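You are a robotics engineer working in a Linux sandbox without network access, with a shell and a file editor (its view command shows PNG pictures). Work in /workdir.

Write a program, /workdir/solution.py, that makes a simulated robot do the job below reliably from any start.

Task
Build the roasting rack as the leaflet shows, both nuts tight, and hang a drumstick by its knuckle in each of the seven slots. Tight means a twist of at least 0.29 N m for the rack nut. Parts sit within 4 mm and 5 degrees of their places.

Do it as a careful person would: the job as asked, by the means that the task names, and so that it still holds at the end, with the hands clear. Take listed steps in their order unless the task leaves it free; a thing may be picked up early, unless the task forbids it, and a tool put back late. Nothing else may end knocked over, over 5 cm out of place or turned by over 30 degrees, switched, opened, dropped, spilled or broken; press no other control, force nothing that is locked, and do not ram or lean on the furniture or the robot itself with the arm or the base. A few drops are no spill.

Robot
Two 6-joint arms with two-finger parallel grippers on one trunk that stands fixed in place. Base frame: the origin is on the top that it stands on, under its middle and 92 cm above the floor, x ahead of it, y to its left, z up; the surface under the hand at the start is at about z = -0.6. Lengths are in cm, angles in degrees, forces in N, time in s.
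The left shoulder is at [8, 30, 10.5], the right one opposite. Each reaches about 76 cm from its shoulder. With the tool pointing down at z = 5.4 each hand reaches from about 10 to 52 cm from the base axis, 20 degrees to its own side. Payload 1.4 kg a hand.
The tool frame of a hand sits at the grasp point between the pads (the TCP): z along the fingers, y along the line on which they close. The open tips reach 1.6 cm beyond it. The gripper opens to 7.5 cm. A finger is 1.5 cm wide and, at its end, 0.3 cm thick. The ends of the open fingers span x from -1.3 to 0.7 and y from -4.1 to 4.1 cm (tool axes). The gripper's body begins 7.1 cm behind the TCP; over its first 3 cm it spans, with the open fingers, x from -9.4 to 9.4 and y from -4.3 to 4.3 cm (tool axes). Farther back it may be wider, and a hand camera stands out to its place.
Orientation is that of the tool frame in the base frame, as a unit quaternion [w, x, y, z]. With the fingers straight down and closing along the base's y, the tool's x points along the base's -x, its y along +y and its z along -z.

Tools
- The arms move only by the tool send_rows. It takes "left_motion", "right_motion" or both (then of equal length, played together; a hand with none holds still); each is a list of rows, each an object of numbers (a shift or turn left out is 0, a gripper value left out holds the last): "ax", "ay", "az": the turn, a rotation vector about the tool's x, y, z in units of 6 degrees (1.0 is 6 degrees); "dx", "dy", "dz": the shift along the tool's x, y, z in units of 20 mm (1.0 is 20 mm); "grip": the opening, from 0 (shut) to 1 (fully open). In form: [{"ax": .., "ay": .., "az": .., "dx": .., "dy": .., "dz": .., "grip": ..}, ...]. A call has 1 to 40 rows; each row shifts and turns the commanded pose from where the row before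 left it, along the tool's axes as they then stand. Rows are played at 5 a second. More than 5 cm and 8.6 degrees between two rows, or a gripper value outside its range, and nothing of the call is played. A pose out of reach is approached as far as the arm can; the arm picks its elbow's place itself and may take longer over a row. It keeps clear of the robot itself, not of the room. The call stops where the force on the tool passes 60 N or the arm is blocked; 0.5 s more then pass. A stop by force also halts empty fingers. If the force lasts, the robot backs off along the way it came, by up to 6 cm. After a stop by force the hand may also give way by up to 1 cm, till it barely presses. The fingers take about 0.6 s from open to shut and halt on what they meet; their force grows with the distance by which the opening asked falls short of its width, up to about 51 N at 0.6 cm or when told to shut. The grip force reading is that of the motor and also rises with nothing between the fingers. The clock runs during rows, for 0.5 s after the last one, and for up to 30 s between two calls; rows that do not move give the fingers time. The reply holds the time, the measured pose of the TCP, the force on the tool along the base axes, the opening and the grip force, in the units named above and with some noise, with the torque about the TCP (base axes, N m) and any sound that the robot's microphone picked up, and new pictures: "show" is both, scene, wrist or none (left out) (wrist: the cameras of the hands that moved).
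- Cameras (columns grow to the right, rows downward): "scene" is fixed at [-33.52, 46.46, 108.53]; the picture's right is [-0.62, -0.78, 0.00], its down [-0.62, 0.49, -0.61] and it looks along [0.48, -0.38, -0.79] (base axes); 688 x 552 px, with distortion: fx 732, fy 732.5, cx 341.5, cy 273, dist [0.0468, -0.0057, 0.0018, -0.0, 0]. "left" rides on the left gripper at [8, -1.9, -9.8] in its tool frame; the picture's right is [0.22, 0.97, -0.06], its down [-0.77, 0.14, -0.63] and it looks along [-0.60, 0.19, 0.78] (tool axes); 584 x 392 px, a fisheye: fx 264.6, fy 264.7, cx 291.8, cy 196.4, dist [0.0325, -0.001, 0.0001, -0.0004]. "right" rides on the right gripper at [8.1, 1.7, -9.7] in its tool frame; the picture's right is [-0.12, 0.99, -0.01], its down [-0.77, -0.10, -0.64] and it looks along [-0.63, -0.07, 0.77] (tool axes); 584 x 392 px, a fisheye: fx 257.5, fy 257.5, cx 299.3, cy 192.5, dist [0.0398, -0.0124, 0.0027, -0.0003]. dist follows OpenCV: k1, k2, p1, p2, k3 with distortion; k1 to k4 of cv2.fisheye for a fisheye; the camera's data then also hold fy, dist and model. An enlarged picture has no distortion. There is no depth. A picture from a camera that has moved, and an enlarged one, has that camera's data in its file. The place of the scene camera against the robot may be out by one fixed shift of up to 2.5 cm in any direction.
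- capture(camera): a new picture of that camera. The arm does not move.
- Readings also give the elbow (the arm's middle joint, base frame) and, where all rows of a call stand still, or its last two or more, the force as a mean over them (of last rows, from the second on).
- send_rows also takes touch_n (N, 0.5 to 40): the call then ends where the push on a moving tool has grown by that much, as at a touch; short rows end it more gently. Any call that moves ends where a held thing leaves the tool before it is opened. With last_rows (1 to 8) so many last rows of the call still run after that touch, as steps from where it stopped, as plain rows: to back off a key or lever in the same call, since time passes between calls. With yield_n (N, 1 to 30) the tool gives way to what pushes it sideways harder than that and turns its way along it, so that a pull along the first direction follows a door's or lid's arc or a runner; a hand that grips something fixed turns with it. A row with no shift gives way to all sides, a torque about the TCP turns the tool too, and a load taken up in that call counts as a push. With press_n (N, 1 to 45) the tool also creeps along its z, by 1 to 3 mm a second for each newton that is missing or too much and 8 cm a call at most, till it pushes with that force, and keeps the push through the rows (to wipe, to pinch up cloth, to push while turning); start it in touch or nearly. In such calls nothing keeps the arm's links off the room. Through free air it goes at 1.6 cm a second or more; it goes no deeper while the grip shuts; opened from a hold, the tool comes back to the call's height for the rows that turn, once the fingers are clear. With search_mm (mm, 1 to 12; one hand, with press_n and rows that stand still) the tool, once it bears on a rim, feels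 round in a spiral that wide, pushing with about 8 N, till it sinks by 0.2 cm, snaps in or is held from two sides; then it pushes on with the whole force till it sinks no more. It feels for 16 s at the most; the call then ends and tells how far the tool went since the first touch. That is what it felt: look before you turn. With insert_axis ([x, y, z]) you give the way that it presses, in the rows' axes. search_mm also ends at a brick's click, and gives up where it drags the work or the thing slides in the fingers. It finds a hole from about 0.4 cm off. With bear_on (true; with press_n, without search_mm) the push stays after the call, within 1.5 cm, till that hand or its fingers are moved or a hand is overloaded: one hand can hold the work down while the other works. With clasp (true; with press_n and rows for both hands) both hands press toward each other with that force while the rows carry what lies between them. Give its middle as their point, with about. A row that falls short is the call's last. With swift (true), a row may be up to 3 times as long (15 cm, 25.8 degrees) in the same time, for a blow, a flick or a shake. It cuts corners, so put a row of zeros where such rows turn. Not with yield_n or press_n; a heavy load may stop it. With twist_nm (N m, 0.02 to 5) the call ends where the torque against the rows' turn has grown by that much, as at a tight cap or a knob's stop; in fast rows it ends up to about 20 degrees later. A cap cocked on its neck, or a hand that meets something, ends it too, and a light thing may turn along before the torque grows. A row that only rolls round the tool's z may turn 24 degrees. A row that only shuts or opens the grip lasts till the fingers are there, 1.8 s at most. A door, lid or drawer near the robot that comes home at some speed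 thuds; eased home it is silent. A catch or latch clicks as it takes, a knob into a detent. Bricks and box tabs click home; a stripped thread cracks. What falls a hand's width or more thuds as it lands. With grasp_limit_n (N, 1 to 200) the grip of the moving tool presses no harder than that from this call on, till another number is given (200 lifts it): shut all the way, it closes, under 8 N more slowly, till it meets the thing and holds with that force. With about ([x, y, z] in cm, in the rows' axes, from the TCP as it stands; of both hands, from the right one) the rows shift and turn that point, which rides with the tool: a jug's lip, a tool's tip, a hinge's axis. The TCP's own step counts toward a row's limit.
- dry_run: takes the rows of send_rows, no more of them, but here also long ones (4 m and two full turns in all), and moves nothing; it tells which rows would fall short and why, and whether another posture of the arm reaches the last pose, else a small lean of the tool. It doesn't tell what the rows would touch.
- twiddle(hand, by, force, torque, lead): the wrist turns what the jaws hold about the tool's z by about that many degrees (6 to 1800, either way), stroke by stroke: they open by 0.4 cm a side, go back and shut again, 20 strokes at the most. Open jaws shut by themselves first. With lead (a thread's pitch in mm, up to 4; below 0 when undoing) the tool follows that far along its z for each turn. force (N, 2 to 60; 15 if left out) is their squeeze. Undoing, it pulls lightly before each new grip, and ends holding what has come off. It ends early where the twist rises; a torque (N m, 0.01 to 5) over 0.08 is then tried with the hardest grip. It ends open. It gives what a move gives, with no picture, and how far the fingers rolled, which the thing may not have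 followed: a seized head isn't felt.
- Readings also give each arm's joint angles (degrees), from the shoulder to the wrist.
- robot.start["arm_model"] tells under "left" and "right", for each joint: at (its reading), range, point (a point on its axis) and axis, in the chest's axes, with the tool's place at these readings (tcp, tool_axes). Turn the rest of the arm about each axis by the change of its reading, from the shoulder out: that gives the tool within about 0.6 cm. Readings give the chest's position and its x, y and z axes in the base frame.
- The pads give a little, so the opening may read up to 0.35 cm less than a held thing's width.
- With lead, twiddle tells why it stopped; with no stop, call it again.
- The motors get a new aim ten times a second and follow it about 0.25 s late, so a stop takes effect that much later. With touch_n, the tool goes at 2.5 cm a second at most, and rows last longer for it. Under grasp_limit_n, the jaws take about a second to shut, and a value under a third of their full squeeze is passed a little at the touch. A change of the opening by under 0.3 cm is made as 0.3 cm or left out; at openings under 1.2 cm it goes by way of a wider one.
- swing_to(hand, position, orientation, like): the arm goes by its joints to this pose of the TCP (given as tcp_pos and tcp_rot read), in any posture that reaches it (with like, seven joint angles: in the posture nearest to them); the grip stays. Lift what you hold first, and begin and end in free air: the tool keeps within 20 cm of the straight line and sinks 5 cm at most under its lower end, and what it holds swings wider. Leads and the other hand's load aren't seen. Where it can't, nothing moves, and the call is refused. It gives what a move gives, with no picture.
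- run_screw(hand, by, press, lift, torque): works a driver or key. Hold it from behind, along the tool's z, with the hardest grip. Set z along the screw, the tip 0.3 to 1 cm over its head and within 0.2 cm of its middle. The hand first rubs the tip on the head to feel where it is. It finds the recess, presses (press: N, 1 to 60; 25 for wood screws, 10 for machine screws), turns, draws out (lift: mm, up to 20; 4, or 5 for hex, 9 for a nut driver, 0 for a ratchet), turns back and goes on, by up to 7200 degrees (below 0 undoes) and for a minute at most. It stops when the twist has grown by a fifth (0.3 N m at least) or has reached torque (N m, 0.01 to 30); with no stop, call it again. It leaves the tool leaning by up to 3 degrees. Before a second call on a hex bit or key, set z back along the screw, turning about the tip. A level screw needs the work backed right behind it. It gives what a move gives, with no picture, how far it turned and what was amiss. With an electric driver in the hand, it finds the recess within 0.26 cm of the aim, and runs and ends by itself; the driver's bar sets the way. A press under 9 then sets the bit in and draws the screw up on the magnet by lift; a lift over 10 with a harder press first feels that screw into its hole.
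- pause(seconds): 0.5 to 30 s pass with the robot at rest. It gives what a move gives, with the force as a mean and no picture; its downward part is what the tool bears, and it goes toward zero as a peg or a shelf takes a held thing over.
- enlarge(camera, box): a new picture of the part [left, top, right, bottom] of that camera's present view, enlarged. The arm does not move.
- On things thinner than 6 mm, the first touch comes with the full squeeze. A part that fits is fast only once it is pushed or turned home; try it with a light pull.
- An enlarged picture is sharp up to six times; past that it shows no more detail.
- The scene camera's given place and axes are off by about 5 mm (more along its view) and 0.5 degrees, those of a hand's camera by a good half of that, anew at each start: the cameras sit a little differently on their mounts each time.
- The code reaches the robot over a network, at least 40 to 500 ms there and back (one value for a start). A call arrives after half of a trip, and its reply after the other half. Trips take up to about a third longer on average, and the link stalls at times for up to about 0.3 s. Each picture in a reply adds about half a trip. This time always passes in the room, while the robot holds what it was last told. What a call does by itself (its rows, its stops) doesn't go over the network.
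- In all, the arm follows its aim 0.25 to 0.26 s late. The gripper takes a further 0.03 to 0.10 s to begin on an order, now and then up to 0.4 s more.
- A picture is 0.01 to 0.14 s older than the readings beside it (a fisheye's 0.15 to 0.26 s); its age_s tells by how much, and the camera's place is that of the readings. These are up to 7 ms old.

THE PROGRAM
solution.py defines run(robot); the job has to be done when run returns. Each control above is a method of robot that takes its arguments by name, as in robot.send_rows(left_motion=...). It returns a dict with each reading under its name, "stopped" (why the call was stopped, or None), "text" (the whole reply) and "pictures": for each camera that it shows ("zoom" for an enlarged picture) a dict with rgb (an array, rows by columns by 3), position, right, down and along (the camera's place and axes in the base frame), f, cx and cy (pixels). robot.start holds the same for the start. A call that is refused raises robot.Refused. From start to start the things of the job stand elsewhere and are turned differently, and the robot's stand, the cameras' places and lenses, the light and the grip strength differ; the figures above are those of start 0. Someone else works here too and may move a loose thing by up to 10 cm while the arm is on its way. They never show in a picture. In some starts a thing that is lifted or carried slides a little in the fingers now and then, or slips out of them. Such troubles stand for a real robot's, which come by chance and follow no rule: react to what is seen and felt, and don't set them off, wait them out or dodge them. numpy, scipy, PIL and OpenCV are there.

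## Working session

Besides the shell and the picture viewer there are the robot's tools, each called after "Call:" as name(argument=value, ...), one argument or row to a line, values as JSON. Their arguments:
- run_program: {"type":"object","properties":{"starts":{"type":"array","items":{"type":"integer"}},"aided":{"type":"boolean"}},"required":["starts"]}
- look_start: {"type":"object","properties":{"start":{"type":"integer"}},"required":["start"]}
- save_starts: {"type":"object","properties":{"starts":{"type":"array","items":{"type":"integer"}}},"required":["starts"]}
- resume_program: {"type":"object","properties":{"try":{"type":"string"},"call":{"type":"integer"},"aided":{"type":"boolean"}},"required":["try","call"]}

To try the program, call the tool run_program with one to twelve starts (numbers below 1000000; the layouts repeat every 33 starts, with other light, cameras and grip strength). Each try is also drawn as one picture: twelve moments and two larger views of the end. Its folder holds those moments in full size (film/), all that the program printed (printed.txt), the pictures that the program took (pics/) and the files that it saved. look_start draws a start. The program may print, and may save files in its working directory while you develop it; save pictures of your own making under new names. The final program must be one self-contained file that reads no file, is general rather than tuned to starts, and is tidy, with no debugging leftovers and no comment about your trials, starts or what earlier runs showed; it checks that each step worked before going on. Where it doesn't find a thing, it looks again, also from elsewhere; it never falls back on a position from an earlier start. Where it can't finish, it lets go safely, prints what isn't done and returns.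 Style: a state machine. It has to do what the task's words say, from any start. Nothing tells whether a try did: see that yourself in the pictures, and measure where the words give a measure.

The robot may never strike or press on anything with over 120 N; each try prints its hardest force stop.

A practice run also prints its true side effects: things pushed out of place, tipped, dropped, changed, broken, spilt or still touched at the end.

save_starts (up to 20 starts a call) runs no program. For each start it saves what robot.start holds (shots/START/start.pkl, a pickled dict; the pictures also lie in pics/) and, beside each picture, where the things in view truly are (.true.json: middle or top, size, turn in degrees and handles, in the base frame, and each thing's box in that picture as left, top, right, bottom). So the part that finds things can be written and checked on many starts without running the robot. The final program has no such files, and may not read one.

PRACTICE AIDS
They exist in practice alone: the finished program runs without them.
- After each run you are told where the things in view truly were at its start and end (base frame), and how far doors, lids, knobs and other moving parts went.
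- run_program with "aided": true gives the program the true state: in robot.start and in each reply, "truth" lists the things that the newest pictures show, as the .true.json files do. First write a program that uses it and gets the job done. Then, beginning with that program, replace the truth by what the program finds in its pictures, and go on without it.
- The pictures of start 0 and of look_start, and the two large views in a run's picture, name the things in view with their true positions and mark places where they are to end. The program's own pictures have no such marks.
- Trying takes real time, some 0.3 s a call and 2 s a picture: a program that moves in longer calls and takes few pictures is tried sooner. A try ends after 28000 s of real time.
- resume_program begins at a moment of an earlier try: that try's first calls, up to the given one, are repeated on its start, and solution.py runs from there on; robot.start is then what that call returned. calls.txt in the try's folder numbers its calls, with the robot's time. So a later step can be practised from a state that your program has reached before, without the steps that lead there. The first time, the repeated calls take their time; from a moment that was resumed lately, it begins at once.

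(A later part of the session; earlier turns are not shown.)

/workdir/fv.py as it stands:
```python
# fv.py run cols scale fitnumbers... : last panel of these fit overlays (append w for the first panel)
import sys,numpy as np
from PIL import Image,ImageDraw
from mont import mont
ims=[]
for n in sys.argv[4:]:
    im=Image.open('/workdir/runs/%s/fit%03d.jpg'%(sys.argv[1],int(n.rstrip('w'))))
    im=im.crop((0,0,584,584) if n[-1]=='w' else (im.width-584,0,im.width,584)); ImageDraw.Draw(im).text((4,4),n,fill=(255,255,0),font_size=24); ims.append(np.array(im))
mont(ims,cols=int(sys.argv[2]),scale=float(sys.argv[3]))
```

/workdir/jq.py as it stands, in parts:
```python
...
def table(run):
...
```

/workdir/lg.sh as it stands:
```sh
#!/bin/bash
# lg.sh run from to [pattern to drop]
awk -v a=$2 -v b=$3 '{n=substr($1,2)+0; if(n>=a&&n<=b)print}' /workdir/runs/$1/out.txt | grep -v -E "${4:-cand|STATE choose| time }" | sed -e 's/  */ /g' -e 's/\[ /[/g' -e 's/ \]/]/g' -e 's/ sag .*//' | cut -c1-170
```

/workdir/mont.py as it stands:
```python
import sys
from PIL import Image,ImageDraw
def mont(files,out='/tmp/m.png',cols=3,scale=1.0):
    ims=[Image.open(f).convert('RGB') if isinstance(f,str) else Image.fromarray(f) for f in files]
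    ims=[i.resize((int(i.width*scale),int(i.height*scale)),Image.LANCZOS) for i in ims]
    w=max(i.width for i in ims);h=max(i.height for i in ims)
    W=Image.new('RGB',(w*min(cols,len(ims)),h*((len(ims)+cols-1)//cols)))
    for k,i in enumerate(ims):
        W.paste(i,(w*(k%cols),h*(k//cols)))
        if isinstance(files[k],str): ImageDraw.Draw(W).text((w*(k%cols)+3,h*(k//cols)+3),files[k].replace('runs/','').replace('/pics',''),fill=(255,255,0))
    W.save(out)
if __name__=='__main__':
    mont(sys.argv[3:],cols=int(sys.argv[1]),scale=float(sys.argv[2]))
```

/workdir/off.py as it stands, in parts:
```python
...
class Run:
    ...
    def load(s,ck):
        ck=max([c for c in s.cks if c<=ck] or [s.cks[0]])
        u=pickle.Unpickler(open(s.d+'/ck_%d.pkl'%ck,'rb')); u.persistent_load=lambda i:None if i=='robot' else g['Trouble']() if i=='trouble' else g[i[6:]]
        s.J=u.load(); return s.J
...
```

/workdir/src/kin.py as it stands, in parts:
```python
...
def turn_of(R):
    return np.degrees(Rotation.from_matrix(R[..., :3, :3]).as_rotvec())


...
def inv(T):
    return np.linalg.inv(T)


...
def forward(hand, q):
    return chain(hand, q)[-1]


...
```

```bash
cd /workdir && ./lg.sh 030_start59 727 1023 | head -120
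```

```text
[727] fit82 drumstick [21.58 -28.39 14.99] d [0.03 -0. 0.01] [0.02 0.17 -0.] sup 0.84 0.50 118 LL
[727] upright 20.07 slant -2.29 tilt 0.10 way 1.67 20 0.56 7.60 [-0.13 0.03 0.72]
[727] fit83 rail [26.45 -19.83 13.62] d [0.08 -0.06 0.] [0.07 -0.38 -0.37] sup 0.83 0.46 103 LL
[730] fit84 knuckle [22.67 -28.33 14.47] d [0.01 -0.01 0.03] [-0.03 0.94 0.04] sup 0.84 0.42 38 LL
[730] fit85 rail [26.49 -19.84 13.61] d [0.03 -0.01 0.] [-0.1 -0.19 -0.05] sup 0.80 0.47 97 LL
[734] slid [-0.09 -0.03 -0.]
[736] fit86 knuckle [24.9 -28.19 14.54] d [-0.01 -0.01 0.01] [-0.02 0.73 0.04] sup 1.00 0.54 38 LL
[736] held 2.08 1.03 tip 0.44 [-0.13 0.01 0.77] at [0. -1.81 1.04]
[741] fit87 knuckle [24.92 -28.22 13.55] d [0.01 -0.03 0.] [0.05 0.32 -0.] sup 0.85 0.37 40 L
[741] hung (8.7, -1) [0.03 -1.84 0.]
[741] STATE hang_drumstick
[741] fetch knuckle [24.05 2.7 2.11] left 0.98 z [0.05 -0.17 -0.98]
[746] fit88 drumstick [24.04 2.81 2.18] d [-0.01 0.1 0.06] [-0.05 -0.02 -0.] sup 0.82 0.48 71 L
[751] miss [0.27 0.03 0.28] [0.1 1.2 0.8]
[754] open 0.06 2.90
[759] fit89 drumstick [22.18 7.21 13.24] d [0.07 0. 0.04] [0. 0.26 -0.] sup 0.79 0.49 122 LL
[759] upright 28.90 slant 18.45 tilt -0.11 way 346.26 30 0.44 1.70 [-0.06 -0. 0.46]
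[762] fit90 drumstick [21.02 -10.99 14.23] d [0.06 -0. 0.03] [0.05 0.23 0.] sup 0.91 0.53 120 LL
[762] upright 28.60 slant 1.43 tilt -0.10 way 346.26 30 0.44 6.50 [-0.03 0.02 0.41]
[762] fit91 rail [26.41 -19.94 13.59] d [-0.11 -0.11 -0.] [0.15 -0.17 0.22] sup 0.85 0.53 96 LL
[765] fit92 knuckle [21.56 -11.56 13.96] d [-0.01 0. -0.] [-0.03 0.33 0.01] sup 0.95 0.58 42 LL
[765] fit93 rail [26.44 -19.94 13.58] d [0.02 -0.01 -0.] [0.08 -0.1 0.02] sup 0.83 0.52 95 LL
[770] slid [-0.51 0.5 -0.85]
[775] fit94 knuckle [24.4 -11.45 14.39] d [0. 0. 0.01] [-0.03 0.28 0.01] sup 0.95 0.60 42 LL
[775] held 2.11 1.42 tip -0.03 [-0.04 0.02 0.42] at [-0.24 -1.86 0.91]
[780] fit95 knuckle [24.33 -11.4 13.52] d [-0.13 0.27 0.] [0.05 -0.26 -0.] sup 0.35 0.19 40 L
[780] TROUBLE hang_drumstick the drumstick is not where it was
[780] STATE recover
[780] STATE check
[793] fit96 rail [27.48 -19.51 13.54] d [1.03 0.44 -0.04] [-0.3 0.14 -3.25] sup 0.86 0.59 787 LLLLLLLL
[793] fit97 nut [27.07 -31.01 13.59] d [-0.01 -0.01 0.01] [-0. 0. -0.] sup 0.81 0.44 198 LLLLL
[793] seen nut 12.10 [12.04 -0.05 0.03]
[793] fit98 nut [27.74 -7.82 13.57] d [-0.09 -0. -0.03] [-0. -0. -0.] sup 0.86 0.51 176 LLLLL
[793] seen nut -12.10 [-12.22 -0.09 0.08]
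[793] fit99 knuckle [25.85 -11.43 12.86] d [-0.11 -0.29 -0.67] [-0.15 0.07 0.] sup 0.36 0.20 184 LLLLL
[793] seen drumstick None [-8.7 -1.85 0.09]
[793] fit100 knuckle [25.28 -27.81 13.52] d [-0.18 -0.01 -0.03] [-0.4 0.37 0.] sup 0.93 0.56 200 LLLLL
[793] seen drumstick (8.7, -1) [8.75 -2.03 0.05]
[793] fit101 knuckle [25.13 -22.22 13.53] d [-0.41 0.08 -0.02] [0.08 0.03 -0.] sup 0.94 0.56 180 LLLLL
[793] seen drumstick (2.9, -1) [2.91 -2.37 0.09]
[793] STATE search
[804] adopt drumstick [20.79 -6.79 2.34] [-0.76 0.65 0.] 0.42 0.69
[804] STATE hang_drumstick
[804] fetch knuckle [38.63 6.76 2.04] left 0.98 z [0.09 -0.15 -0.98]
[809] fit102 drumstick [38.61 6.78 2.07] d [-0.02 0.02 0.03] [0. 0.01 0.03] sup 0.84 0.52 70 L
[814] miss [0.35 0.24 0.25] [1.3 -1.3 0.]
[817] open 0.10 1.80
[822] fit103 drumstick [35.8 10.76 12.99] d [0.01 0. 0.01] [-0.01 -0.01 -0.] sup 0.81 0.49 109 LL
[822] upright 19.40 slant 10.05 tilt 0.09 way 298.26 20 0.32 2.20 [-0.24 0.01 0.57]
[825] fit104 drumstick [22.08 -10.37 14.46] d [0.14 0.03 0.05] [-0.22 0.7 0.] sup 0.67 0.39 112 LL
[825] upright 17.06 slant -1.79 tilt 0.09 way 298.26 20 0.32 5.60 [-0.02 -0.06 0.48]
[825] fit105 rail [27.44 -19.62 13.54] d [-0.03 -0.11 0.] [-0.02 0.09 -0.04] sup 0.74 0.42 58 LL
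[828] fit106 knuckle [23. -11. 14.13] d [-0.04 0.03 -0.13] [-0.05 6.79 0.03] sup 0.80 0.44 40 LL
[828] fit107 rail [27.59 -19.57 13.55] d [0.03 0.02 0.] [-0.08 0.02 0.83] sup 0.88 0.48 50 LL
[833] slid [-0.99 0.69 -1.12]
[838] fit108 knuckle [25.19 -10.73 13.63] d [0. 0.01 -0.] [-0.03 0.18 0.02] sup 0.75 0.47 40 LL
[838] held 2.15 1.32 tip -0.64 [-0.08 -0.02 0.35] at [-0.5 -2.65 0.23]
[839] TROUBLE hang_drumstick the drumstick does not go into its slot
[839] STATE recover
[840] STATE hang_drumstick
[842] fit109 drumstick [23.51 -10.21 12.77] d [0.05 0.01 0.04] [0.08 -0.08 0.] sup 0.61 0.34 108 LL
[842] upright 17.41 slant 3.39 tilt 0.09 way 299.05 20 0.29 5.90 [-0.11 -0.01 0.48]
[845] fit110 drumstick [23.26 -10.26 12.72] d [0.06 0.01 0.04] [-0.03 0.16 0.] sup 0.63 0.35 108 LL
[845] upright 17.38 slant 3.19 tilt 0.09 way 299.05 20 0.29 5.60 [-0.1 -0.01 0.47]
[845] fit111 rail [28.6 -19.46 13.58] d [-0.01 -0.15 -0.01] [-0.4 0.58 7.08] sup 0.56 0.32 45 LL
[845] TROUBLE hang_drumstick the rail is not where it was
[845] STATE recover
[851] STATE check
[864] fit112 rail [28.52 -19.39 13.58] d [0.93 0.18 0.03] [-0.03 -0.14 -3.85] sup 0.87 0.59 733 LLLLLLLL
[864] fit113 nut [27.48 -30.84 13.67] d [-0.02 0.02 0.08] [-0. 0. -0.] sup 0.82 0.41 162 LLLLL
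[864] seen nut 12.10 [12.02 -0.08 0.03]
[864] fit114 nut [29.4 -7.75 13.62] d [-0.01 -0. 0.05] [-0. 0. -0.] sup 0.77 0.44 191 LLLLL
[864] seen nut -12.10 [-12.22 -0.09 0.1]
[864] fit115 knuckle [25.86 -27.54 13.54] d [-0.02 0.03 0.01] [-0.34 0.08 -0.] sup 0.96 0.56 144 LLLLL
[864] seen drumstick (8.7, -1) [8.72 -2.06 -0.01]
[864] fit116 knuckle [26.02 -21.96 13.55] d [-0.01 0.02 0.01] [0.1 -0.06 -0.] sup 0.93 0.59 162 LLLLL
[864] seen drumstick (2.9, -1) [2.89 -2.38 0.05]
[864] STATE hang_drumstick
[864] fetch knuckle [38.61 6.78 2.07] left 1.29 z [0.09 -0.15 -0.98]
[869] fit117 drumstick [38.7 7.74 2.04] d [0.15 1. -0.01] [0.15 0.11 -0.97] sup 0.75 0.40 72 L
[875] miss [0.42 0.14 0.27] [-0.5 1.1 0.5]
[876] open 0.07 3.30
[881] fit118 drumstick [36.54 11.92 13.36] d [-0.01 -0. 0.] [0.05 -0.12 0.] sup 0.92 0.55 103 LL
[881] upright 33.80 slant 23.81 tilt 0.11 way -4.79 35 0.44 2.80 [-0.45 0.06 0.41]
[884] fit119 drumstick [24.23 -10.27 13.85] d [0.04 0.01 0.06] [0.59 -3.81 -0.] sup 0.71 0.41 103 LL
[884] upright 33.41 slant 1.28 tilt 0.12 way -4.79 35 0.44 3.10 [-0.47 0.04 0.47]
[884] fit120 rail [28.27 -19.3 13.59] d [-0.22 0.1 -0.] [-0. -0.22 -0.2] sup 0.79 0.42 81 LL
[887] fit121 knuckle [24.61 -10.84 13.79] d [0.05 0.01 0.03] [-0.02 0.26 0.01] sup 1.00 0.59 36 LL
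[887] fit122 rail [28.24 -19.3 13.6] d [0.01 0. 0.01] [-0.03 -0.12 -0.3] sup 0.76 0.45 79 LL
[892] slid [-0.81 0.57 -1.14]
[897] fit123 knuckle [26.84 -10.22 13.86] d [0.01 0. -0.01] [-0.06 -0.31 0.02] sup 0.94 0.51 36 LL
[897] held 2.17 1.56 tip -0.67 [-0.41 0.05 0.5] at [-0.62 -2.32 0.43]
[898] TROUBLE hang_drumstick the drumstick does not go into its slot
[898] STATE recover
[899] STATE hang_drumstick
[901] fit124 drumstick [24.8 -9.8 13.2] d [0.04 0.01 0.01] [-0.07 0.17 -0.] sup 0.78 0.42 101 LL
[901] upright 33.81 slant 0.67 tilt 0.11 way 339.70 35 0.43 3.80 [-0.33 0.04 0.4]
[904] fit125 drumstick [24.67 -9.83 13.05] d [0.03 0.01 0.01] [-0.1 0.1 -0.] sup 0.75 0.39 101 LL
[904] upright 34.11 slant 1.31 tilt 0.10 way 339.70 35 0.43 2.60 [-0.39 0.03 0.48]
[904] fit126 rail [28.55 -19.32 13.65] d [0.37 -0.01 0.01] [-0.21 0.04 -0.42] sup 0.77 0.45 79 LL
[907] fit127 knuckle [25.72 -10.2 13.46] d [-0.02 0.02 -0.02] [-0.04 0.37 0.02] sup 0.94 0.55 34 LL
[907] fit128 rail [28.74 -19.39 13.63] d [0.3 -0.06 0.01] [0.14 -0.12 -0.78] sup 0.83 0.49 81 LL
[912] slid [-0.61 0.78 -1.04]
[917] fit129 knuckle [27.57 -10.33 13.99] d [0. 0.01 0.] [0.03 0.27 -0.02] sup 0.94 0.51 36 LL
[917] held 2.16 1.55 tip -0.55 [-0.41 0.06 0.47] at [-0.57 -2.26 0.55]
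[918] TROUBLE hang_drumstick the drumstick does not go into its slot
[918] STATE recover
[919] STATE hang_drumstick
[921] fit130 drumstick [25.41 -10.02 13.4] d [0.03 0.01 0.01] [-0.01 0.1 -0.] sup 0.78 0.43 100 LL
[921] upright 35.52 slant 2.22 tilt 0.10 way -6.50 35 0.48 3.70 [-0.33 0.03 0.42]
[924] fit131 drumstick [25.51 -9.93 13.73] d [-0. 0. 0.] [-0.03 0.08 -0.] sup 0.78 0.44 103 LL
[924] upright 32.55 slant -3.42 tilt 0.09 way -6.50 35 0.48 3.60 [-0.45 0.05 0.52]
[924] fit132 rail [29.03 -19.64 13.64] d [0.31 -0.25 0.01] [0.02 0.03 -0.12] sup 0.83 0.45 63 LL
[927] fit133 knuckle [26.43 -10.51 13.43] d [0. 0.01 0.] [-0.03 0.26 0.02] sup 0.88 0.53 34 LL
[927] fit134 rail [29.22 -19.67 13.61] d [0.24 -0.03 0.01] [0.3 -0.05 -0.36] sup 0.73 0.43 75 LL
[932] slid [-0.73 0.77 -1.17]
[937] fit135 knuckle [27.8 -10.43 13.78] d [-0. 0.01 -0.] [0.03 0.25 -0.03] sup 0.94 0.56 36 LL
[937] held 2.15 1.49 tip -0.74 [-0.45 0.07 0.52] at [-0.71 -2.64 0.31]
[938] TROUBLE hang_drumstick the drumstick does not go into its slot
[938] STATE recover
```

```bash
cd /workdir && cat jq.py | head -20; python jq.py 030_start59 760 780; python jq.py 030_start59 884 898
```

```text
# jq.py run from to : commanded vs read joint angles per call
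import sys,pickle
exec(open('/workdir/src/kin.py').read())
np.set_printoptions(precision=2,suppress=True,linewidth=220)
def table(run):
    L=pickle.load(open(f'/workdir/runs/{run}/log.pkl','rb')); C={h:read_pose(L[0][2],h) for h in SIDE}; out=[]
    for i,(n,k,r) in enumerate(L):
        if n=='swing_to': C[k['hand']]=read_pose({k['hand']+'_tcp_pos':k['position'],k['hand']+'_tcp_rot':k['orientation']},k['hand'])
        if n=='send_rows':
            h='left' if 'left_motion' in k else 'right'; rows=k[h+'_motion']
            for w in rows: C[h]=C[h]@pose(turn(np.array([w['ax'],w['ay'],w['az']])*6),np.array([w['dx'],w['dy'],w['dz']])*2)
            out.append((i,h,len(rows),inverse(h,C[h]),inverse(h,read_pose(r,h)),r,rows[0].get('grip')))
    return out
if __name__=='__main__':
    for i,h,n,c,q,r,g in table(sys.argv[1]):
        if int(sys.argv[2])<=i<=int(sys.argv[3]):
            f=lambda v,d=1:' '.join('%.*f'%(d,x) for x in v)
            print(i,h[0],n,'q',f(q),'| c-q',f(c-q),'| p',f(r[h+'_tcp_pos']),'| F',f(r[h+'_wrist_force'],0),'tz %.2f'%r[h+'_ft_torque'][2],'op %.2f'%r[h+'_opening'],'' if g is None else 'G%.1f'%(g*7.5),r['stopped'] or '')
760 l 19 q -74.8 23.0 71.1 64.2 19.1 58.0 | c-q -0.0 1.4 -3.3 0.3 1.1 0.7 | p 19.4 -12.0 15.6 | F 0 2 -2 tz -0.06 op 2.11  
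763 l 2 q -74.2 24.7 69.3 64.2 19.5 57.4 | c-q 0.8 1.3 -3.5 0.5 0.4 -0.2 | p 20.1 -12.5 15.3 | F 0 4 -3 tz 0.03 op 2.11  
766 l 1 q -73.7 24.7 68.6 64.1 19.4 57.0 | c-q 0.6 1.6 -4.0 1.6 0.5 0.2 | p 20.6 -12.6 15.7 | F -2 4 -3 tz -0.01 op 2.11  
767 l 1 q -73.6 25.1 68.1 64.7 19.5 57.0 | c-q 0.6 1.5 -3.5 1.6 0.7 0.0 | p 20.7 -12.5 15.6 | F -1 1 -1 tz 0.02 op 2.11  
768 l 1 q -73.6 25.4 68.0 65.3 19.7 56.9 | c-q 0.7 1.3 -3.4 1.3 0.7 -0.0 | p 20.7 -12.3 15.4 | F -0 1 0 tz -0.02 op 2.11  
769 l 1 q -73.5 25.5 67.8 65.7 19.8 56.9 | c-q 0.6 0.8 -3.2 1.0 0.7 -0.1 | p 20.8 -12.2 15.4 | F -0 2 -2 tz 0.00 op 2.11  
770 l 6 q -70.9 26.8 66.0 65.5 18.6 54.0 | c-q 0.8 1.3 -3.5 0.6 0.5 0.1 | p 22.6 -12.1 15.4 | F -3 6 -3 tz 0.04 op 2.11  
771 l 1 q -70.9 26.5 65.9 65.3 18.9 54.1 | c-q 0.8 0.7 -2.8 0.0 0.8 0.4 | p 22.7 -12.2 15.6 | F -1 2 -2 tz -0.01 op 2.11  
772 l 1 q -70.7 26.7 65.7 64.7 18.8 54.0 | c-q 0.6 1.3 -2.6 0.5 0.9 0.3 | p 23.0 -12.4 15.7 | F -0 1 -1 tz -0.02 op 2.11  
773 l 1 q -70.7 26.5 65.9 64.5 18.9 54.0 | c-q 0.5 1.0 -2.8 1.4 1.0 0.6 | p 23.0 -12.4 15.7 | F 1 -4 2 tz 0.03 op 2.11  
776 l 1 q -70.7 26.1 66.7 63.8 18.9 54.1 | c-q 0.5 1.2 -1.8 1.5 0.6 0.3 | p 23.0 -12.4 15.7 | F -1 0 2 tz -0.03 op 2.11  
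777 l 1 q -70.8 26.2 66.7 63.5 18.9 54.2 | c-q 0.6 1.2 -1.7 1.8 0.6 0.2 | p 23.0 -12.6 15.7 | F -0 -1 2 tz -0.04 op 3.39 G3.4 
778 l 7 q -70.9 30.1 52.1 75.7 18.9 54.2 | c-q 0.6 1.5 -3.8 1.8 0.6 0.4 | p 22.8 -12.3 19.1 | F 1 1 -0 tz -0.03 op 3.41  
885 l 1 q -74.8 38.2 49.0 82.9 31.1 64.9 | c-q 0.6 1.9 -5.0 2.1 0.8 0.0 | p 22.7 -11.8 14.8 | F -1 4 -3 tz 0.02 op 2.18  
888 l 1 q -74.5 38.8 47.0 84.2 31.0 64.6 | c-q 0.6 2.2 -5.9 2.8 0.8 0.2 | p 23.0 -11.8 15.2 | F -0 4 -3 tz 0.04 op 2.17  
889 l 1 q -74.6 39.2 46.7 84.9 31.3 64.7 | c-q 0.7 2.4 -5.5 3.0 1.0 0.1 | p 22.9 -11.6 15.0 | F -0 4 -2 tz -0.04 op 2.17  
890 l 1 q -74.3 39.7 46.6 85.3 31.4 64.5 | c-q 0.5 2.2 -5.5 2.6 1.3 0.2 | p 23.1 -11.4 14.7 | F -1 0 -1 tz 0.03 op 2.17  
891 l 1 q -74.3 39.9 46.3 85.5 31.9 64.6 | c-q 0.3 2.0 -5.2 2.4 1.1 0.2 | p 23.3 -11.4 14.7 | F -1 2 -1 tz 0.01 op 2.17  
892 l 6 q -72.4 41.8 42.8 86.4 31.2 61.5 | c-q 1.0 2.6 -6.2 1.5 1.2 0.2 | p 24.6 -11.3 14.8 | F -2 4 -3 tz 0.00 op 2.17  
893 l 1 q -72.4 41.7 43.1 86.1 31.3 61.6 | c-q 1.0 2.7 -6.1 1.8 1.5 0.6 | p 24.7 -11.3 14.8 | F -2 2 1 tz -0.04 op 2.17  
894 l 1 q -72.4 41.8 43.0 86.3 31.3 61.6 | c-q 1.2 2.6 -5.9 1.6 1.7 0.4 | p 24.7 -11.3 14.8 | F -2 0 0 tz -0.03 op 2.17  
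895 l 1 q -72.1 41.5 43.5 85.6 31.8 61.6 | c-q 1.1 2.9 -6.4 2.3 1.4 0.5 | p 25.1 -11.3 14.8 | F -1 -3 3 tz -0.03 op 2.17  
898 l 7 q -75.0 38.5 50.2 84.2 32.9 65.9 | c-q 0.0 0.6 -4.2 2.4 0.9 0.9 | p 22.9 -10.9 14.1 | F 1 -4 1 tz -0.01 op 2.16  
```

```bash
cd /workdir && cat off.py; python fv.py 030_start59 2 0.6 92 94 121 123
```

```text
# offline replay helper: R=Run('022_start0',ck); R.view(call) ; code namespace g
import os,pickle,glob,numpy as np,cv2
from PIL import Image
from mont import mont
import __main__
np.set_printoptions(precision=2,suppress=True,linewidth=200)
g=__main__.__dict__
exec(''.join(open('/workdir/src/%s.py'%x).read() for x in 'kin cam fit find arm room plan job'.split()),g)
g['P']=lambda *a:print(*['%.2f'%x if isinstance(x,float) else x for x in a])
class Run:
    def __init__(s,name,ck=None,offset=0):
        s.d=d='/workdir/runs/'+name; s.L=L=pickle.load(open(d+'/log.pkl','rb'))
        fs=sorted(glob.glob(d+'/pics/*_zoom.png'),key=lambda f:int(os.path.basename(f).split('_')[0]))
        s.calls=[i for i,(n,k,r) in enumerate(L) if i and 'zoom' in r['pictures']]
        s.files=dict(zip(s.calls,fs[:len(s.calls)] if not offset else fs[len(fs)-len(s.calls):]))
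        s.cks=sorted(int(f.split('_')[-1][:-4]) for f in glob.glob(d+'/ck_*.pkl'))
        if ck is not None: s.load(ck)
    def load(s,ck):
        ck=max([c for c in s.cks if c<=ck] or [s.cks[0]])
        u=pickle.Unpickler(open(s.d+'/ck_%d.pkl'%ck,'rb')); u.persistent_load=lambda i:None if i=='robot' else g['Trouble']() if i=='trouble' else g[i[6:]]
        s.J=u.load(); return s.J
    def view(s,c,play=None):
        n,k,r=s.L[c]; p=dict(r['pictures']['zoom'],rgb=np.array(Image.open(s.files[c]).convert('RGB'))); h=k['camera']
        op=[x[2][h+'_opening'] for x in s.L[:c] if h+'_opening' in x[2]][-1]
        C=s.J.calibration; v=C.view(p,h,op)
        if play is None and s.L[c-1][0]=='enlarge' and s.L[c-1][1]['camera']==h:
            w=s.view(c-1); C.place(v,w.play); v.doubt=w.doubt
        else: C.locate(v)
        return v
def over(v,outline,T,s,im=None,c=(0,255,0)):
    im=v.rgb.copy() if im is None else im
    for e in g['visible_edges'](g['OUTLINES'][outline] if isinstance(outline,str) else outline,T,s,v)[0]:
        cv2.polylines(im,[np.clip(v.project(g['apply'](T,np.array([e[0]*.75+e[1]*.25,e[0]*.25+e[1]*.75])))*16,-1e6,1e6).astype(np.int32).reshape(-1,1,2)],False,c,1,cv2.LINE_AA,4)
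    return im
```

View /tmp/m.png

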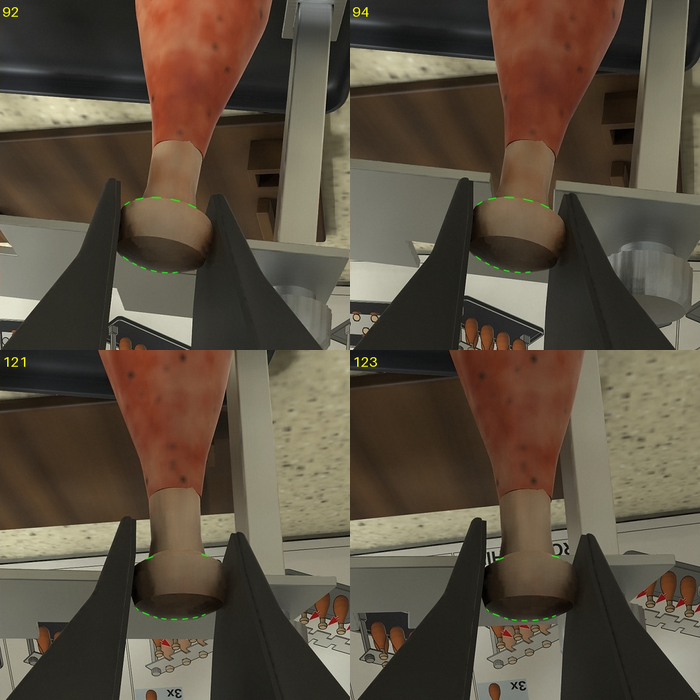

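```bash
cd /workdir && cat > a_.py <<'E'
from jq import *
import sys
for run in sys.argv[1:]:
    T=table(run); print(run)
    for i,h,n,c,q,r,g in T:
        if n>=8 and abs(c-q).max()>1.9:
            f=lambda v,d=1:' '.join('%.*f'%(d,x) for x in v)
            print(i,h[0],n,'q',f(q,0),'| c-q',f(c-q),'| t',r['clock'],'| F',f(r[h+'_wrist_force'],0),'op %.1f'%r[h+'_opening'], r['text'][:0])
E
python a_.py 030_start59 | head -50
```

```text
030_start59
371 l 17 q -69 14 62 80 17 90 | c-q 0.1 0.7 -2.0 0.7 0.8 0.4 | t 683.0 | F -1 4 -4 op 1.1 
374 l 8 q -43 27 60 78 -26 84 | c-q 0.5 0.9 -2.9 1.1 -0.6 -0.1 | t 686.2 | F -4 2 -3 op 1.1 
386 l 27 q -53 49 48 58 -10 -19 | c-q -0.1 2.2 -5.0 2.0 -0.2 -0.1 | t 719.5 | F -4 5 -1 op 4.4 
396 l 19 q -66 20 70 68 -12 -22 | c-q -0.0 -0.3 -1.9 0.4 0.6 -0.1 | t 735.1 | F 2 -3 1 op 2.4 
399 l 28 q -72 29 54 86 21 70 | c-q -0.2 1.5 -3.9 2.2 1.1 0.9 | t 742.3 | F 1 -2 1 op 2.4 
424 l 20 q -63 29 60 83 -25 -76 | c-q 0.2 1.7 -2.1 1.5 -0.4 0.2 | t 769.0 | F -2 4 -0 op 2.4 
433 l 10 q -73 28 62 81 23 70 | c-q -0.3 1.3 -3.0 1.8 1.0 1.3 | t 782.8 | F -1 3 -3 op 4.4 
441 l 10 q -63 29 60 83 -25 -76 | c-q 0.1 1.4 -2.5 2.1 -0.9 0.2 | t 792.9 | F -2 3 -0 op 2.5 
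443 l 10 q -73 27 63 81 23 71 | c-q -0.1 1.3 -3.2 1.7 1.0 0.9 | t 796.9 | F -0 5 -2 op 4.4 
451 l 10 q -63 29 60 83 -24 -76 | c-q 0.0 1.1 -1.9 1.6 -1.0 0.4 | t 807.0 | F -1 4 -0 op 2.4 
453 l 10 q -73 27 63 80 23 70 | c-q -0.1 1.4 -3.4 1.9 0.8 1.2 | t 810.9 | F -1 5 -2 op 4.4 
461 l 10 q -63 29 60 83 -24 -75 | c-q 0.3 1.7 -2.6 2.1 -1.0 -0.1 | t 821.0 | F -3 4 0 op 2.4 
463 l 10 q -73 28 62 81 22 70 | c-q -0.2 1.7 -3.3 1.0 1.5 1.4 | t 824.9 | F -1 6 -2 op 4.4 
471 l 10 q -63 30 59 83 -24 -75 | c-q 0.0 1.6 -2.3 1.0 -0.4 -0.6 | t 834.8 | F -3 3 -0 op 2.4 
473 l 10 q -72 28 63 80 23 70 | c-q 0.0 1.9 -3.4 1.2 1.1 1.1 | t 838.9 | F -1 6 -1 op 4.4 
481 l 10 q -62 30 59 83 -25 -76 | c-q 0.0 1.7 -2.4 2.0 -0.2 0.4 | t 849.2 | F -2 4 -1 op 2.4 
483 l 10 q -72 27 63 81 22 70 | c-q -0.0 2.4 -4.0 1.5 1.7 1.4 | t 853.1 | F -1 6 0 op 4.4 
491 l 10 q -62 30 59 84 -24 -75 | c-q 0.3 2.2 -3.0 0.9 -0.4 -1.0 | t 863.5 | F -1 1 2 op 2.5 
493 l 10 q -72 29 61 81 23 70 | c-q -0.1 1.6 -2.8 0.5 1.5 1.2 | t 867.8 | F -3 5 -2 op 4.4 
501 l 10 q -62 31 58 84 -25 -77 | c-q 0.2 1.8 -2.6 1.8 -0.5 0.1 | t 877.6 | F -2 3 0 op 2.4 
503 l 10 q -72 28 62 81 23 70 | c-q 0.1 2.2 -3.7 1.2 0.9 1.0 | t 881.5 | F -0 3 -1 op 4.4 
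511 l 10 q -62 31 58 84 -25 -76 | c-q 0.1 1.6 -2.2 1.1 -0.6 -0.4 | t 891.8 | F -2 3 0 op 2.5 
513 l 10 q -72 28 62 80 22 70 | c-q -0.0 2.0 -3.5 1.1 1.3 1.1 | t 895.7 | F -0 4 -1 op 4.4 
521 l 10 q -62 30 59 83 -24 -76 | c-q 0.2 2.1 -3.0 2.0 -0.8 -0.3 | t 905.5 | F -2 4 0 op 2.4 
523 l 10 q -72 29 61 81 22 69 | c-q -0.1 1.8 -3.2 1.0 1.6 1.6 | t 909.4 | F -2 4 -2 op 4.4 
531 l 10 q -62 30 59 83 -24 -76 | c-q 0.2 2.1 -3.1 2.5 -0.8 0.1 | t 919.5 | F -2 3 -1 op 2.4 
533 l 10 q -71 28 61 81 22 70 | c-q -0.1 1.9 -3.3 1.2 1.3 1.2 | t 924.3 | F -0 4 -2 op 4.5 
541 l 10 q -62 32 57 85 -25 -77 | c-q 0.4 1.5 -2.0 1.4 -0.2 -0.1 | t 934.8 | F -2 4 -0 op 2.4 
543 l 10 q -71 29 61 81 22 69 | c-q 0.1 1.8 -3.1 0.6 1.6 1.3 | t 938.7 | F -2 4 -1 op 4.4 
562 l 10 q -71 29 61 81 22 69 | c-q 0.0 2.2 -3.7 1.3 1.4 0.9 | t 960.4 | F -1 2 -1 op 4.4 
580 l 10 q -71 28 62 81 22 69 | c-q 0.3 2.2 -3.8 1.2 0.9 0.9 | t 981.1 | F -0 4 -0 op 4.4 
611 l 20 q -49 14 79 72 -17 111 | c-q -0.3 1.0 -2.6 0.9 -0.5 1.1 | t 1027.8 | F -2 2 -1 op 4.4 
623 l 24 q -60 30 50 87 -25 -72 | c-q -0.1 0.9 -2.3 0.5 -0.6 0.2 | t 1055.7 | F -2 4 -3 op 4.4 
637 l 10 q -70 30 58 84 23 73 | c-q 0.3 2.7 -4.5 1.6 0.9 1.1 | t 1073.9 | F -0 4 -1 op 4.4 
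663 l 9 q -48 17 70 79 -17 107 | c-q 0.4 0.8 -2.3 0.7 -0.6 0.9 | t 1107.6 | F -3 2 -2 op 4.4 
680 r 11 q -28 30 73 81 0 -77 | c-q 0.4 -0.2 -1.9 0.9 0.0 -0.4 | t 1148.5 | F 2 -1 -1 op 2.2 
760 l 19 q -75 23 71 64 19 58 | c-q -0.0 1.4 -3.3 0.3 1.1 0.7 | t 1277.4 | F 0 2 -2 op 2.1 
784 l 10 q -40 27 63 77 -33 89 | c-q 0.6 0.9 -2.1 0.6 -1.1 0.1 | t 1302.3 | F -4 2 -4 op 3.4 
795 l 26 q -32 40 62 74 -39 96 | c-q -0.2 0.9 -2.5 0.9 -1.1 1.1 | t 1337.3 | F -5 3 -2 op 3.4 
807 l 18 q -37 29 80 60 -4 -22 | c-q 0.1 0.8 -2.7 1.5 -0.5 0.1 | t 1387.5 | F -1 1 -1 op 4.0 
823 l 21 q -72 30 59 71 6 7 | c-q 0.1 1.9 -3.6 1.0 0.7 0.3 | t 1412.0 | F -1 4 -1 op 2.1 
867 l 19 q -37 29 80 62 -4 -23 | c-q 0.3 1.1 -2.5 0.3 -0.4 0.4 | t 1493.6 | F -4 2 0 op 4.0 
882 l 27 q -75 37 51 83 31 66 | c-q 0.1 1.9 -4.9 1.6 1.0 0.6 | t 1517.7 | F 0 5 -3 op 2.2 
902 l 9 q -75 30 65 69 30 48 | c-q 0.3 -0.2 -2.7 0.8 0.0 -0.1 | t 1539.4 | F 0 -4 0 op 2.2 
922 l 12 q -75 34 57 77 34 63 | c-q 0.2 1.8 -4.9 2.4 0.1 0.6 | t 1561.5 | F -1 2 -2 op 2.2 
961 l 28 q -75 24 73 63 32 62 | c-q 0.1 1.1 -3.5 0.6 1.4 0.9 | t 1621.2 | F -1 5 -4 op 2.1 
981 l 9 q -72 21 77 55 24 44 | c-q 0.5 -0.3 -2.3 0.5 0.1 -0.0 | t 1642.3 | F 0 -3 1 op 2.1 
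1001 l 8 q -72 26 69 64 28 60 | c-q 0.1 1.1 -3.5 1.3 1.0 0.7 | t 1663.7 | F 0 -1 -1 op 2.1 
```

```bash
cd /workdir && cat > a_.py <<'E'
from jq import *
import sys
run=sys.argv[1]; hand=sys.argv[2]
T=table(run)
f=lambda v,d=1:' '.join('%5.*f'%(d,x) for x in v)
for i,h,n,c,q,r,g in T:
    if h==hand and n>=int(sys.argv[5]) and int(sys.argv[3])<=i<=int(sys.argv[4]):
        A,B=forward(h,c),forward(h,q)
        print(i,n,'q',f(q,0),'| d',f((A-B)[:3,3],2),'| r',f(turn_of(A@inv(B))), r['stopped'] or '')
E
python a_.py 030_start59 left 0 400 9
```

```text
2 10 q    39   -37   123    32   -33   -24 | d  0.07 -0.01 -0.06 | r  -0.2  -0.4   0.2 
4 9 q    -3    -9    83    83    -0    -0 | d  0.10 -0.11  0.09 | r   0.1   0.4   0.2 
31 14 q   -22   -12    84    86    24   -60 | d -0.21  0.09  0.06 | r   0.8   0.2  -0.2 
33 27 q    -8    -5    80    86   -20    99 | d  0.23 -0.03  0.20 | r  -0.6   0.1   0.6 
35 21 q   -20   -12    88    77    -1   -20 | d  0.06 -0.01 -0.09 | r   0.4  -0.4  -0.1 
37 17 q   -30    -1    74    86    24  -110 | d  0.09 -0.12  0.02 | r   0.9   0.1  -0.2 
39 25 q   -38     5    69    86   -24    50 | d -0.22 -0.36  0.10 | r  -0.5   0.6  -0.3 
41 16 q   -48    14    59    76     9   -30 | d  0.24 -0.28 -0.09 | r   0.3  -0.5  -0.1 
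43 9 q   -55    -4    83    82    30    20 | d -0.15  0.34  0.08 | r   0.1  -0.2   0.2 
45 17 q   -50    11    63    85    -9   112 | d  0.27 -0.12  0.04 | r  -0.2   0.9   0.5 
47 32 q   -65    12    64    86    25   -85 | d  0.03 -0.09 -0.18 | r   0.6  -0.2  -0.3 
49 22 q    -3    -7    81    84     0    -0 | d -0.09  0.00 -0.04 | r  -0.6  -0.3   0.6 
51 24 q   -71    29    51    66    24   -75 | d -0.00 -0.42 -0.39 | r   0.3  -0.5  -0.2 
54 26 q    -1   -20    84    86     1    -0 | d  0.04  0.05 -0.10 | r  -0.6  -0.1   0.4 
59 23 q   -60   -12   112    30     4   -92 | d -0.04 -0.16 -0.47 | r   0.5  -0.3  -0.3 
63 23 q    -0   -20    84    86     0    -1 | d -0.15 -0.08  0.26 | r  -0.6  -0.5   0.5 
146 31 q   -52    23    75    48    -8  -115 | d  0.39 -0.17  0.10 | r  -0.0   0.0   0.1 
149 36 q    -1   -19    84    85     0    -1 | d -0.48  0.27  0.15 | r  -0.4  -0.2   1.3 
254 18 q   -66    10    87    42    -9   -10 | d  0.26 -0.73  0.58 | r  -1.1  -0.5  -0.4 
368 18 q    -1   -20    84    86     1    -0 | d -0.07  0.25  0.36 | r  -0.6  -0.1   1.2 
371 17 q   -69    14    62    80    17    90 | d  0.38 -0.19  0.58 | r  -0.5  -0.8   0.7 
377 28 q    -0   -20    85    85     0    -1 | d -0.32  0.09  0.74 | r  -0.5  -0.8   1.2 
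386 27 q   -53    49    48    58   -10   -19 | d  0.35 -0.71  0.55 | r  -0.7  -0.4  -0.3 
396 19 q   -66    20    70    68   -12   -22 | d  0.29 -0.30  1.19 | r  -1.5  -1.3   0.1 
399 28 q   -72    29    54    86    21    70 | d  0.23 -0.33  0.69 | r  -0.2  -1.0   0.8 
```

```bash
cd /workdir && python - <<'E'
import pickle,glob
for d in sorted(glob.glob('runs/030_*')):
    L=pickle.load(open(d+'/log.pkl','rb'))
    print(d[-2:],[(i,n[:4],'l' if 'left_motion' in k or k.get('hand')=='left' else 'r',(r.get('stopped') or 'short')[:12]) for i,(n,k,r) in enumerate(L) if i and (r.get('stopped') or 'out of reach' in r.get('text',''))])
E
python a_.py 030_start51 left 100 560 14
```

```text
44 []
46 []
50 []
51 [(149, 'send', 'l', 'stopped in r'), (200, 'send', 'r', 'stopped in r'), (711, 'send', 'l', 'stopped in r')]
52 []
53 []
55 []
59 [(141, 'send', 'r', 'stopped in r')]
60 []
62 [(922, 'send', 'r', 'short'), (928, 'send', 'r', 'short'), (929, 'send', 'r', 'short'), (944, 'send', 'r', 'short'), (945, 'send', 'r', 'short'), (951, 'send', 'r', 'short'), (952, 'send', 'r', 'short'), (958, 'send', 'r', 'short'), (959, 'send', 'r', 'short'), (974, 'send', 'r', 'short'), (976, 'send', 'r', 'short'), (978, 'send', 'r', 'short'), (979, 'send', 'r', 'short')]
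63 []
64 []
133 18 q   -46    39    62    46    18    38 | d  0.06 -0.21 -0.56 | r   0.3   0.3   0.5 
149 33 q   -47    41    63    45    18    39 | d -28.39 -0.29  0.11 | r   3.0 -15.7 -131.5 stopped in row 1 (left hand): the held thing left the tool; the commanded pose is now the measured one
153 19 q   -10    14    82    67   -29   115 | d -0.29  0.03  0.28 | r  -0.4   0.6   0.5 
159 16 q     0   -20    85    85    -0     0 | d -0.18 -0.08  0.37 | r   0.0  -0.7  -0.5 
165 17 q   -49    32    79    31    24    37 | d  0.26 -0.45 -0.05 | r  -0.4  -0.5   0.5 
177 18 q   -76     1   123    14    15    23 | d  0.03 -0.42  0.31 | r  -1.2  -0.5   0.1 
184 18 q    -1   -20    85    85     0     0 | d -0.20  0.11  0.53 | r  -0.2  -0.6  -0.0 
205 18 q   -23    13    93    77   -29    95 | d  0.10 -0.36  0.61 | r  -0.6  -0.4   0.1 
208 15 q   -60    -9    88    76     5    55 | d -0.25  0.21  0.58 | r  -0.3  -1.0  -0.5 
217 22 q   -76    26    83    63    -4    21 | d -0.00 -0.18  0.03 | r  -0.1  -1.0   0.1 
233 33 q   -73    14    76    84    -4  -109 | d -0.15  0.31  0.75 | r   0.3  -0.9  -0.6 
268 30 q    -1   -21    84    86     1     0 | d -0.22  0.19  0.35 | r   0.0  -0.2   0.6 
294 15 q   -64    -7    94    67   -11   -25 | d -0.32 -0.04  0.07 | r  -0.0  -0.5  -0.8 
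495 15 q    -2   -21    85    85     1     0 | d -0.42  0.33  0.77 | r  -0.2  -0.9   0.6 
509 18 q   -55    15    57    80    -8    96 | d -0.27 -0.48  0.52 | r  -0.6  -0.0  -0.1 
513 19 q    -1   -21    85    86     1     0 | d -0.03  0.02  0.66 | r  -0.2  -1.0  -0.1 
519 15 q   -65    -7    95    65   -10   -25 | d -0.13  0.19  0.18 | r   0.4  -0.4  -1.0 
540 15 q    -1   -21    85    86     1    -0 | d -0.23  0.20  0.64 | r   0.1  -1.0   0.6 
554 21 q   -54    13    71    79   -14   114 | d -0.07 -0.56  0.42 | r  -0.6  -0.5   0.0 
558 17 q    -1   -21    85    86     1     1 | d -0.28  0.38  0.51 | r   0.5  -0.8  -0.1 
```

```bash
cd /workdir && grep -n "above\|TROUBLE\|stroke" runs/030_start51/out.txt | sed -e 's/  */ /g' | cut -c1-150 | sed -n 1,40p
```

```text
58:[85] above [-0.09 -0.02 0.27] sag [ 0.2 -0.19 -0.12 0.07 -0.13 -0.22]
74:[118] above [-0.03 0.13 0.34] sag [-0.19 -0.08 0.01 -0.47 -0.1 0.34]
76:[121] above [-0.02 0.06 0.36] sag [-0.23 -0.09 -0.02 -0.42 -0.08 0.35]
90:[150] TROUBLE lay_rail stopped in row 1 (left hand): the held thing left the tool; the commanded pose is now the measured one
126:[201] TROUBLE lay_rail stopped in row 7 (right hand): the held thing left the tool; the commanded pose is now the measured one
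155:[242] above [-0.03 -0.43 -0.08 0.07 -0.42 -0.07] sag [-0.23 0.11 0.18 0.86 0.79 0.22]
157:[248] above [ 0.18 -0.02 -0.09 0.18 -0.02 0.02] sag [-0.33 -0.77 -0.11 1. 0.95 0.22]
159:[254] above [ 0.32 -0.13 0.65 0.21 -0.13 0.41] sag [-0.47 -0.95 -0.55 1. 0.75 0.31]
175:[277] stroke -170 -290 0.26 [ 0.34 0. -0.94 -8.22 0. 1.74]
180:[288] above [ 0.02 -0.07 0.48] sag [ 0.09 0.08 -0.21 -0.13 0.14 0.09]
234:[511] stroke -160 -290 0.26 [ 0.34 0. -0.94 -8.22 0. 1.74]
247:[556] stroke -160 -290 0.26 [ 0.34 0. -0.94 -8.22 0. 1.74]
264:[610] stroke -220 -440 0.26 [-0.17 0.3 -0.94 7.83 -0.69 1.74]
269:[623] above [ 0.46 -0.67 0.33] sag [-0.27 -0.79 -0.45 1. 0.54 0.12]
270:[629] above [ 0.47 -0.66 0.38] sag [-0.4 -0.83 -0.56 1. 0.53 0.24]
271:[635] above [ 0.45 -0.79 0.4 ] sag [-0.52 -0.76 -0.72 1. 0.5 0.47]
285:[685] TROUBLE fit_nut the fingers have missed the nut
290:[688] stroke -230 -430 0.34 [-0.3 0.17 -0.94 8.12 -0.4 1.74]
294:[712] TROUBLE fit_nut stopped in row 6 (left hand): the held thing left the tool; the commanded pose is now the measured one
299:[715] stroke -220 -440 0.26 [-0.17 0.3 -0.94 7.83 -0.69 1.74]
303:[740] TROUBLE fit_nut the fingers have missed the nut
308:[743] stroke -220 -440 0.17 [-0.17 0.3 -0.94 7.83 -0.69 1.74]
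311:[753] TROUBLE fit_nut the nut is not where it was
323:[766] stroke -200 -440 0.09 [-0.25 0.43 -0.87 8.02 -1.02 1.74]
326:[775] TROUBLE fit_nut the nut is not where it was
```

```bash
cd /workdir && python jq.py 030_start51 610 640; python jq.py 030_start51 233 254
```

```text
610 l 7 q -45.4 32.7 73.9 62.3 -17.7 -73.5 | c-q 0.0 -1.6 -1.7 1.6 0.3 -0.2 | p 36.8 -2.7 7.2 | F -1 0 -1 tz -0.01 op 2.55  
611 l 25 q -60.1 -9.3 96.4 72.4 1.4 18.2 | c-q -0.6 -1.3 -0.1 0.3 0.9 0.2 | p 18.3 6.6 19.8 | F 2 -1 2 tz -0.01 op 2.55  
614 l 25 q -59.5 -8.2 94.8 85.6 9.0 107.1 | c-q -0.1 -0.0 -1.5 2.3 0.5 0.4 | p 18.3 6.0 20.0 | F -0 1 -3 tz -0.02 op 2.55  
617 l 4 q -61.1 -5.6 95.5 85.6 10.8 110.0 | c-q -0.4 -0.2 -0.5 2.3 0.7 0.0 | p 18.4 5.6 18.5 | F -0 1 -2 tz 0.06 op 2.55  
618 l 1 q -61.2 -5.2 95.4 85.6 10.8 109.9 | c-q -0.5 -0.2 -1.2 2.3 0.9 0.4 | p 18.4 5.5 18.4 | F 1 2 -3 tz -0.02 op 2.55  
619 l 1 q -61.2 -5.2 95.2 85.8 11.0 110.1 | c-q -0.6 -0.7 -1.2 2.1 0.8 0.4 | p 18.4 5.5 18.4 | F -0 2 -3 tz 0.01 op 2.55  
620 l 1 q -61.4 -5.2 94.8 85.8 11.0 110.1 | c-q -0.5 -0.9 -0.9 2.1 0.8 0.5 | p 18.4 5.4 18.6 | F 0 1 -3 tz 0.00 op 2.55  
621 l 1 q -61.6 -5.3 95.0 85.7 11.1 110.2 | c-q -0.3 -0.9 -0.2 2.2 0.8 0.4 | p 18.4 5.4 18.6 | F 2 -2 -0 tz 0.00 op 2.55  
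624 l 1 q -61.5 -5.3 95.0 85.6 10.9 110.1 | c-q -0.5 -1.0 -0.8 2.3 0.5 0.4 | p 18.3 5.4 18.6 | F 1 -1 -0 tz 0.00 op 2.55  
625 l 1 q -61.6 -5.3 95.0 85.6 11.1 110.2 | c-q -0.5 -0.8 -0.9 2.3 0.7 0.4 | p 18.3 5.4 18.6 | F 0 -1 -1 tz -0.01 op 2.55  
626 l 1 q -61.6 -5.3 94.9 85.7 11.1 110.2 | c-q -0.5 -0.9 -0.9 2.2 0.5 0.4 | p 18.3 5.3 18.6 | F 1 -1 0 tz 0.03 op 2.55  
627 l 1 q -61.6 -5.3 94.9 85.7 11.1 110.2 | c-q -0.5 -1.0 -0.7 2.2 0.4 0.4 | p 18.3 5.3 18.6 | F 1 -1 0 tz 0.01 op 2.55  
630 l 1 q -61.7 -5.3 94.9 85.7 11.1 110.2 | c-q -0.6 -0.7 -0.8 2.2 0.5 0.6 | p 18.3 5.3 18.6 | F -0 1 -0 tz 0.01 op 2.55  
631 l 1 q -61.7 -5.4 95.0 85.6 11.1 110.2 | c-q -0.6 -0.8 -0.9 2.3 0.4 0.7 | p 18.3 5.4 18.6 | F 0 1 -2 tz 0.00 op 2.55  
632 l 1 q -61.7 -5.3 95.0 85.6 11.1 110.2 | c-q -0.7 -0.4 -1.2 2.3 0.5 0.7 | p 18.3 5.3 18.6 | F -0 1 -2 tz -0.02 op 2.55  
633 l 1 q -61.8 -5.3 94.9 85.6 11.1 110.3 | c-q -0.6 -0.5 -1.1 2.3 0.4 0.7 | p 18.3 5.3 18.6 | F 0 2 -3 tz -0.01 op 2.55  
636 l 4 q -62.5 -4.7 95.2 85.6 11.5 111.8 | c-q -0.4 0.1 0.2 2.3 0.9 0.0 | p 18.2 5.1 18.3 | F -0 0 2 tz 0.00 op 2.55  
637 l 4 q -62.4 -4.7 95.2 85.7 11.5 111.5 | c-q -0.3 0.1 0.4 2.2 0.7 -0.0 | p 18.2 5.2 18.2 | F -0 2 2 tz -0.01 op 2.55  
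638 l 12 q -62.6 -4.8 95.2 85.8 12.1 111.5 | c-q -0.1 -0.3 0.9 2.1 0.1 0.2 | p 18.2 5.3 18.3 | F 2 -2 5 tz -0.04 op 2.55  
639 l 12 q -62.2 -4.3 95.7 85.6 11.8 111.1 | c-q -0.6 -0.9 0.4 2.3 0.4 0.5 | p 18.3 5.4 17.8 | F 3 -2 3 tz -0.02 op 2.55  
640 l 12 q -61.9 -4.2 96.4 85.6 11.4 111.1 | c-q -0.9 -0.9 -0.4 2.3 0.8 0.6 | p 18.2 5.6 17.4 | F 0 -2 0 tz -0.03 op 2.55  
233 l 33 q -72.8 13.8 75.8 83.7 -3.9 -109.0 | c-q -0.5 -0.4 -1.1 1.6 0.9 -0.2 | p 19.8 -4.5 18.4 | F -2 4 -4 tz 0.07 op 4.24  
236 l 5 q -72.0 13.8 76.6 83.3 -2.3 -110.2 | c-q -0.1 0.1 1.4 0.2 1.2 -0.0 | p 20.7 -4.1 18.1 | F 0 -2 6 tz 0.00 op 4.24  
237 l 1 q -72.0 13.0 77.6 83.1 -2.3 -110.1 | c-q -0.1 -0.1 1.0 0.6 0.7 0.4 | p 20.6 -3.8 18.1 | F 2 -2 4 tz -0.05 op 4.24  
238 l 1 q -71.8 12.9 77.7 83.3 -2.4 -110.1 | c-q -0.2 -0.3 -0.3 1.0 0.7 0.4 | p 20.7 -3.6 18.1 | F -1 2 -2 tz 0.00 op 4.24  
239 l 1 q -71.9 13.0 77.5 83.3 -2.2 -110.1 | c-q -0.2 -0.6 -0.4 1.4 0.7 0.5 | p 20.7 -3.7 18.1 | F 1 0 0 tz 0.03 op 4.24  
240 l 1 q -71.9 13.0 77.6 83.3 -2.2 -110.0 | c-q -0.0 -0.8 -0.6 1.9 0.5 0.4 | p 20.7 -3.7 18.1 | F -0 -1 1 tz -0.02 op 4.24  
243 l 1 q -71.4 13.0 77.4 83.8 -2.9 -110.2 | c-q -0.2 -1.1 -0.5 1.8 0.8 0.0 | p 20.7 -3.5 18.1 | F -0 0 -1 tz 0.00 op 4.24  
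244 l 1 q -71.5 13.0 77.3 83.9 -2.5 -110.2 | c-q -0.4 -1.3 -0.5 1.9 1.2 0.2 | p 20.8 -3.5 18.2 | F 0 -2 -2 tz 0.01 op 4.24  
245 l 1 q -71.5 13.0 77.2 84.0 -2.7 -110.2 | c-q -0.4 -1.6 -0.3 1.7 1.0 0.3 | p 20.7 -3.5 18.2 | F 0 -2 -1 tz -0.03 op 4.24  
246 l 1 q -71.4 12.7 77.7 83.9 -2.5 -110.1 | c-q -0.4 -1.5 -0.3 1.9 1.1 0.3 | p 20.8 -3.3 18.2 | F -0 -2 -1 tz 0.00 op 4.24  
249 l 1 q -71.5 12.6 77.7 83.8 -2.3 -109.7 | c-q -0.7 -1.5 -1.3 2.1 0.7 0.3 | p 20.8 -3.3 18.2 | F -0 1 -3 tz 0.03 op 4.24  
250 l 1 q -71.6 12.6 77.4 83.8 -2.5 -110.1 | c-q -0.7 -1.5 -1.3 2.0 0.6 0.2 | p 20.7 -3.4 18.4 | F -0 0 -3 tz 0.01 op 4.24  
251 l 1 q -71.7 12.7 77.0 84.0 -2.4 -110.0 | c-q -0.6 -1.6 -1.1 1.9 0.8 0.7 | p 20.7 -3.5 18.5 | F 0 -2 -1 tz -0.02 op 4.24  
252 l 1 q -71.7 12.3 77.0 83.9 -2.4 -109.8 | c-q -0.5 -1.4 -0.6 2.0 0.5 0.5 | p 20.7 -3.5 18.8 | F -1 -3 -0 tz 0.00 op 4.24  
```

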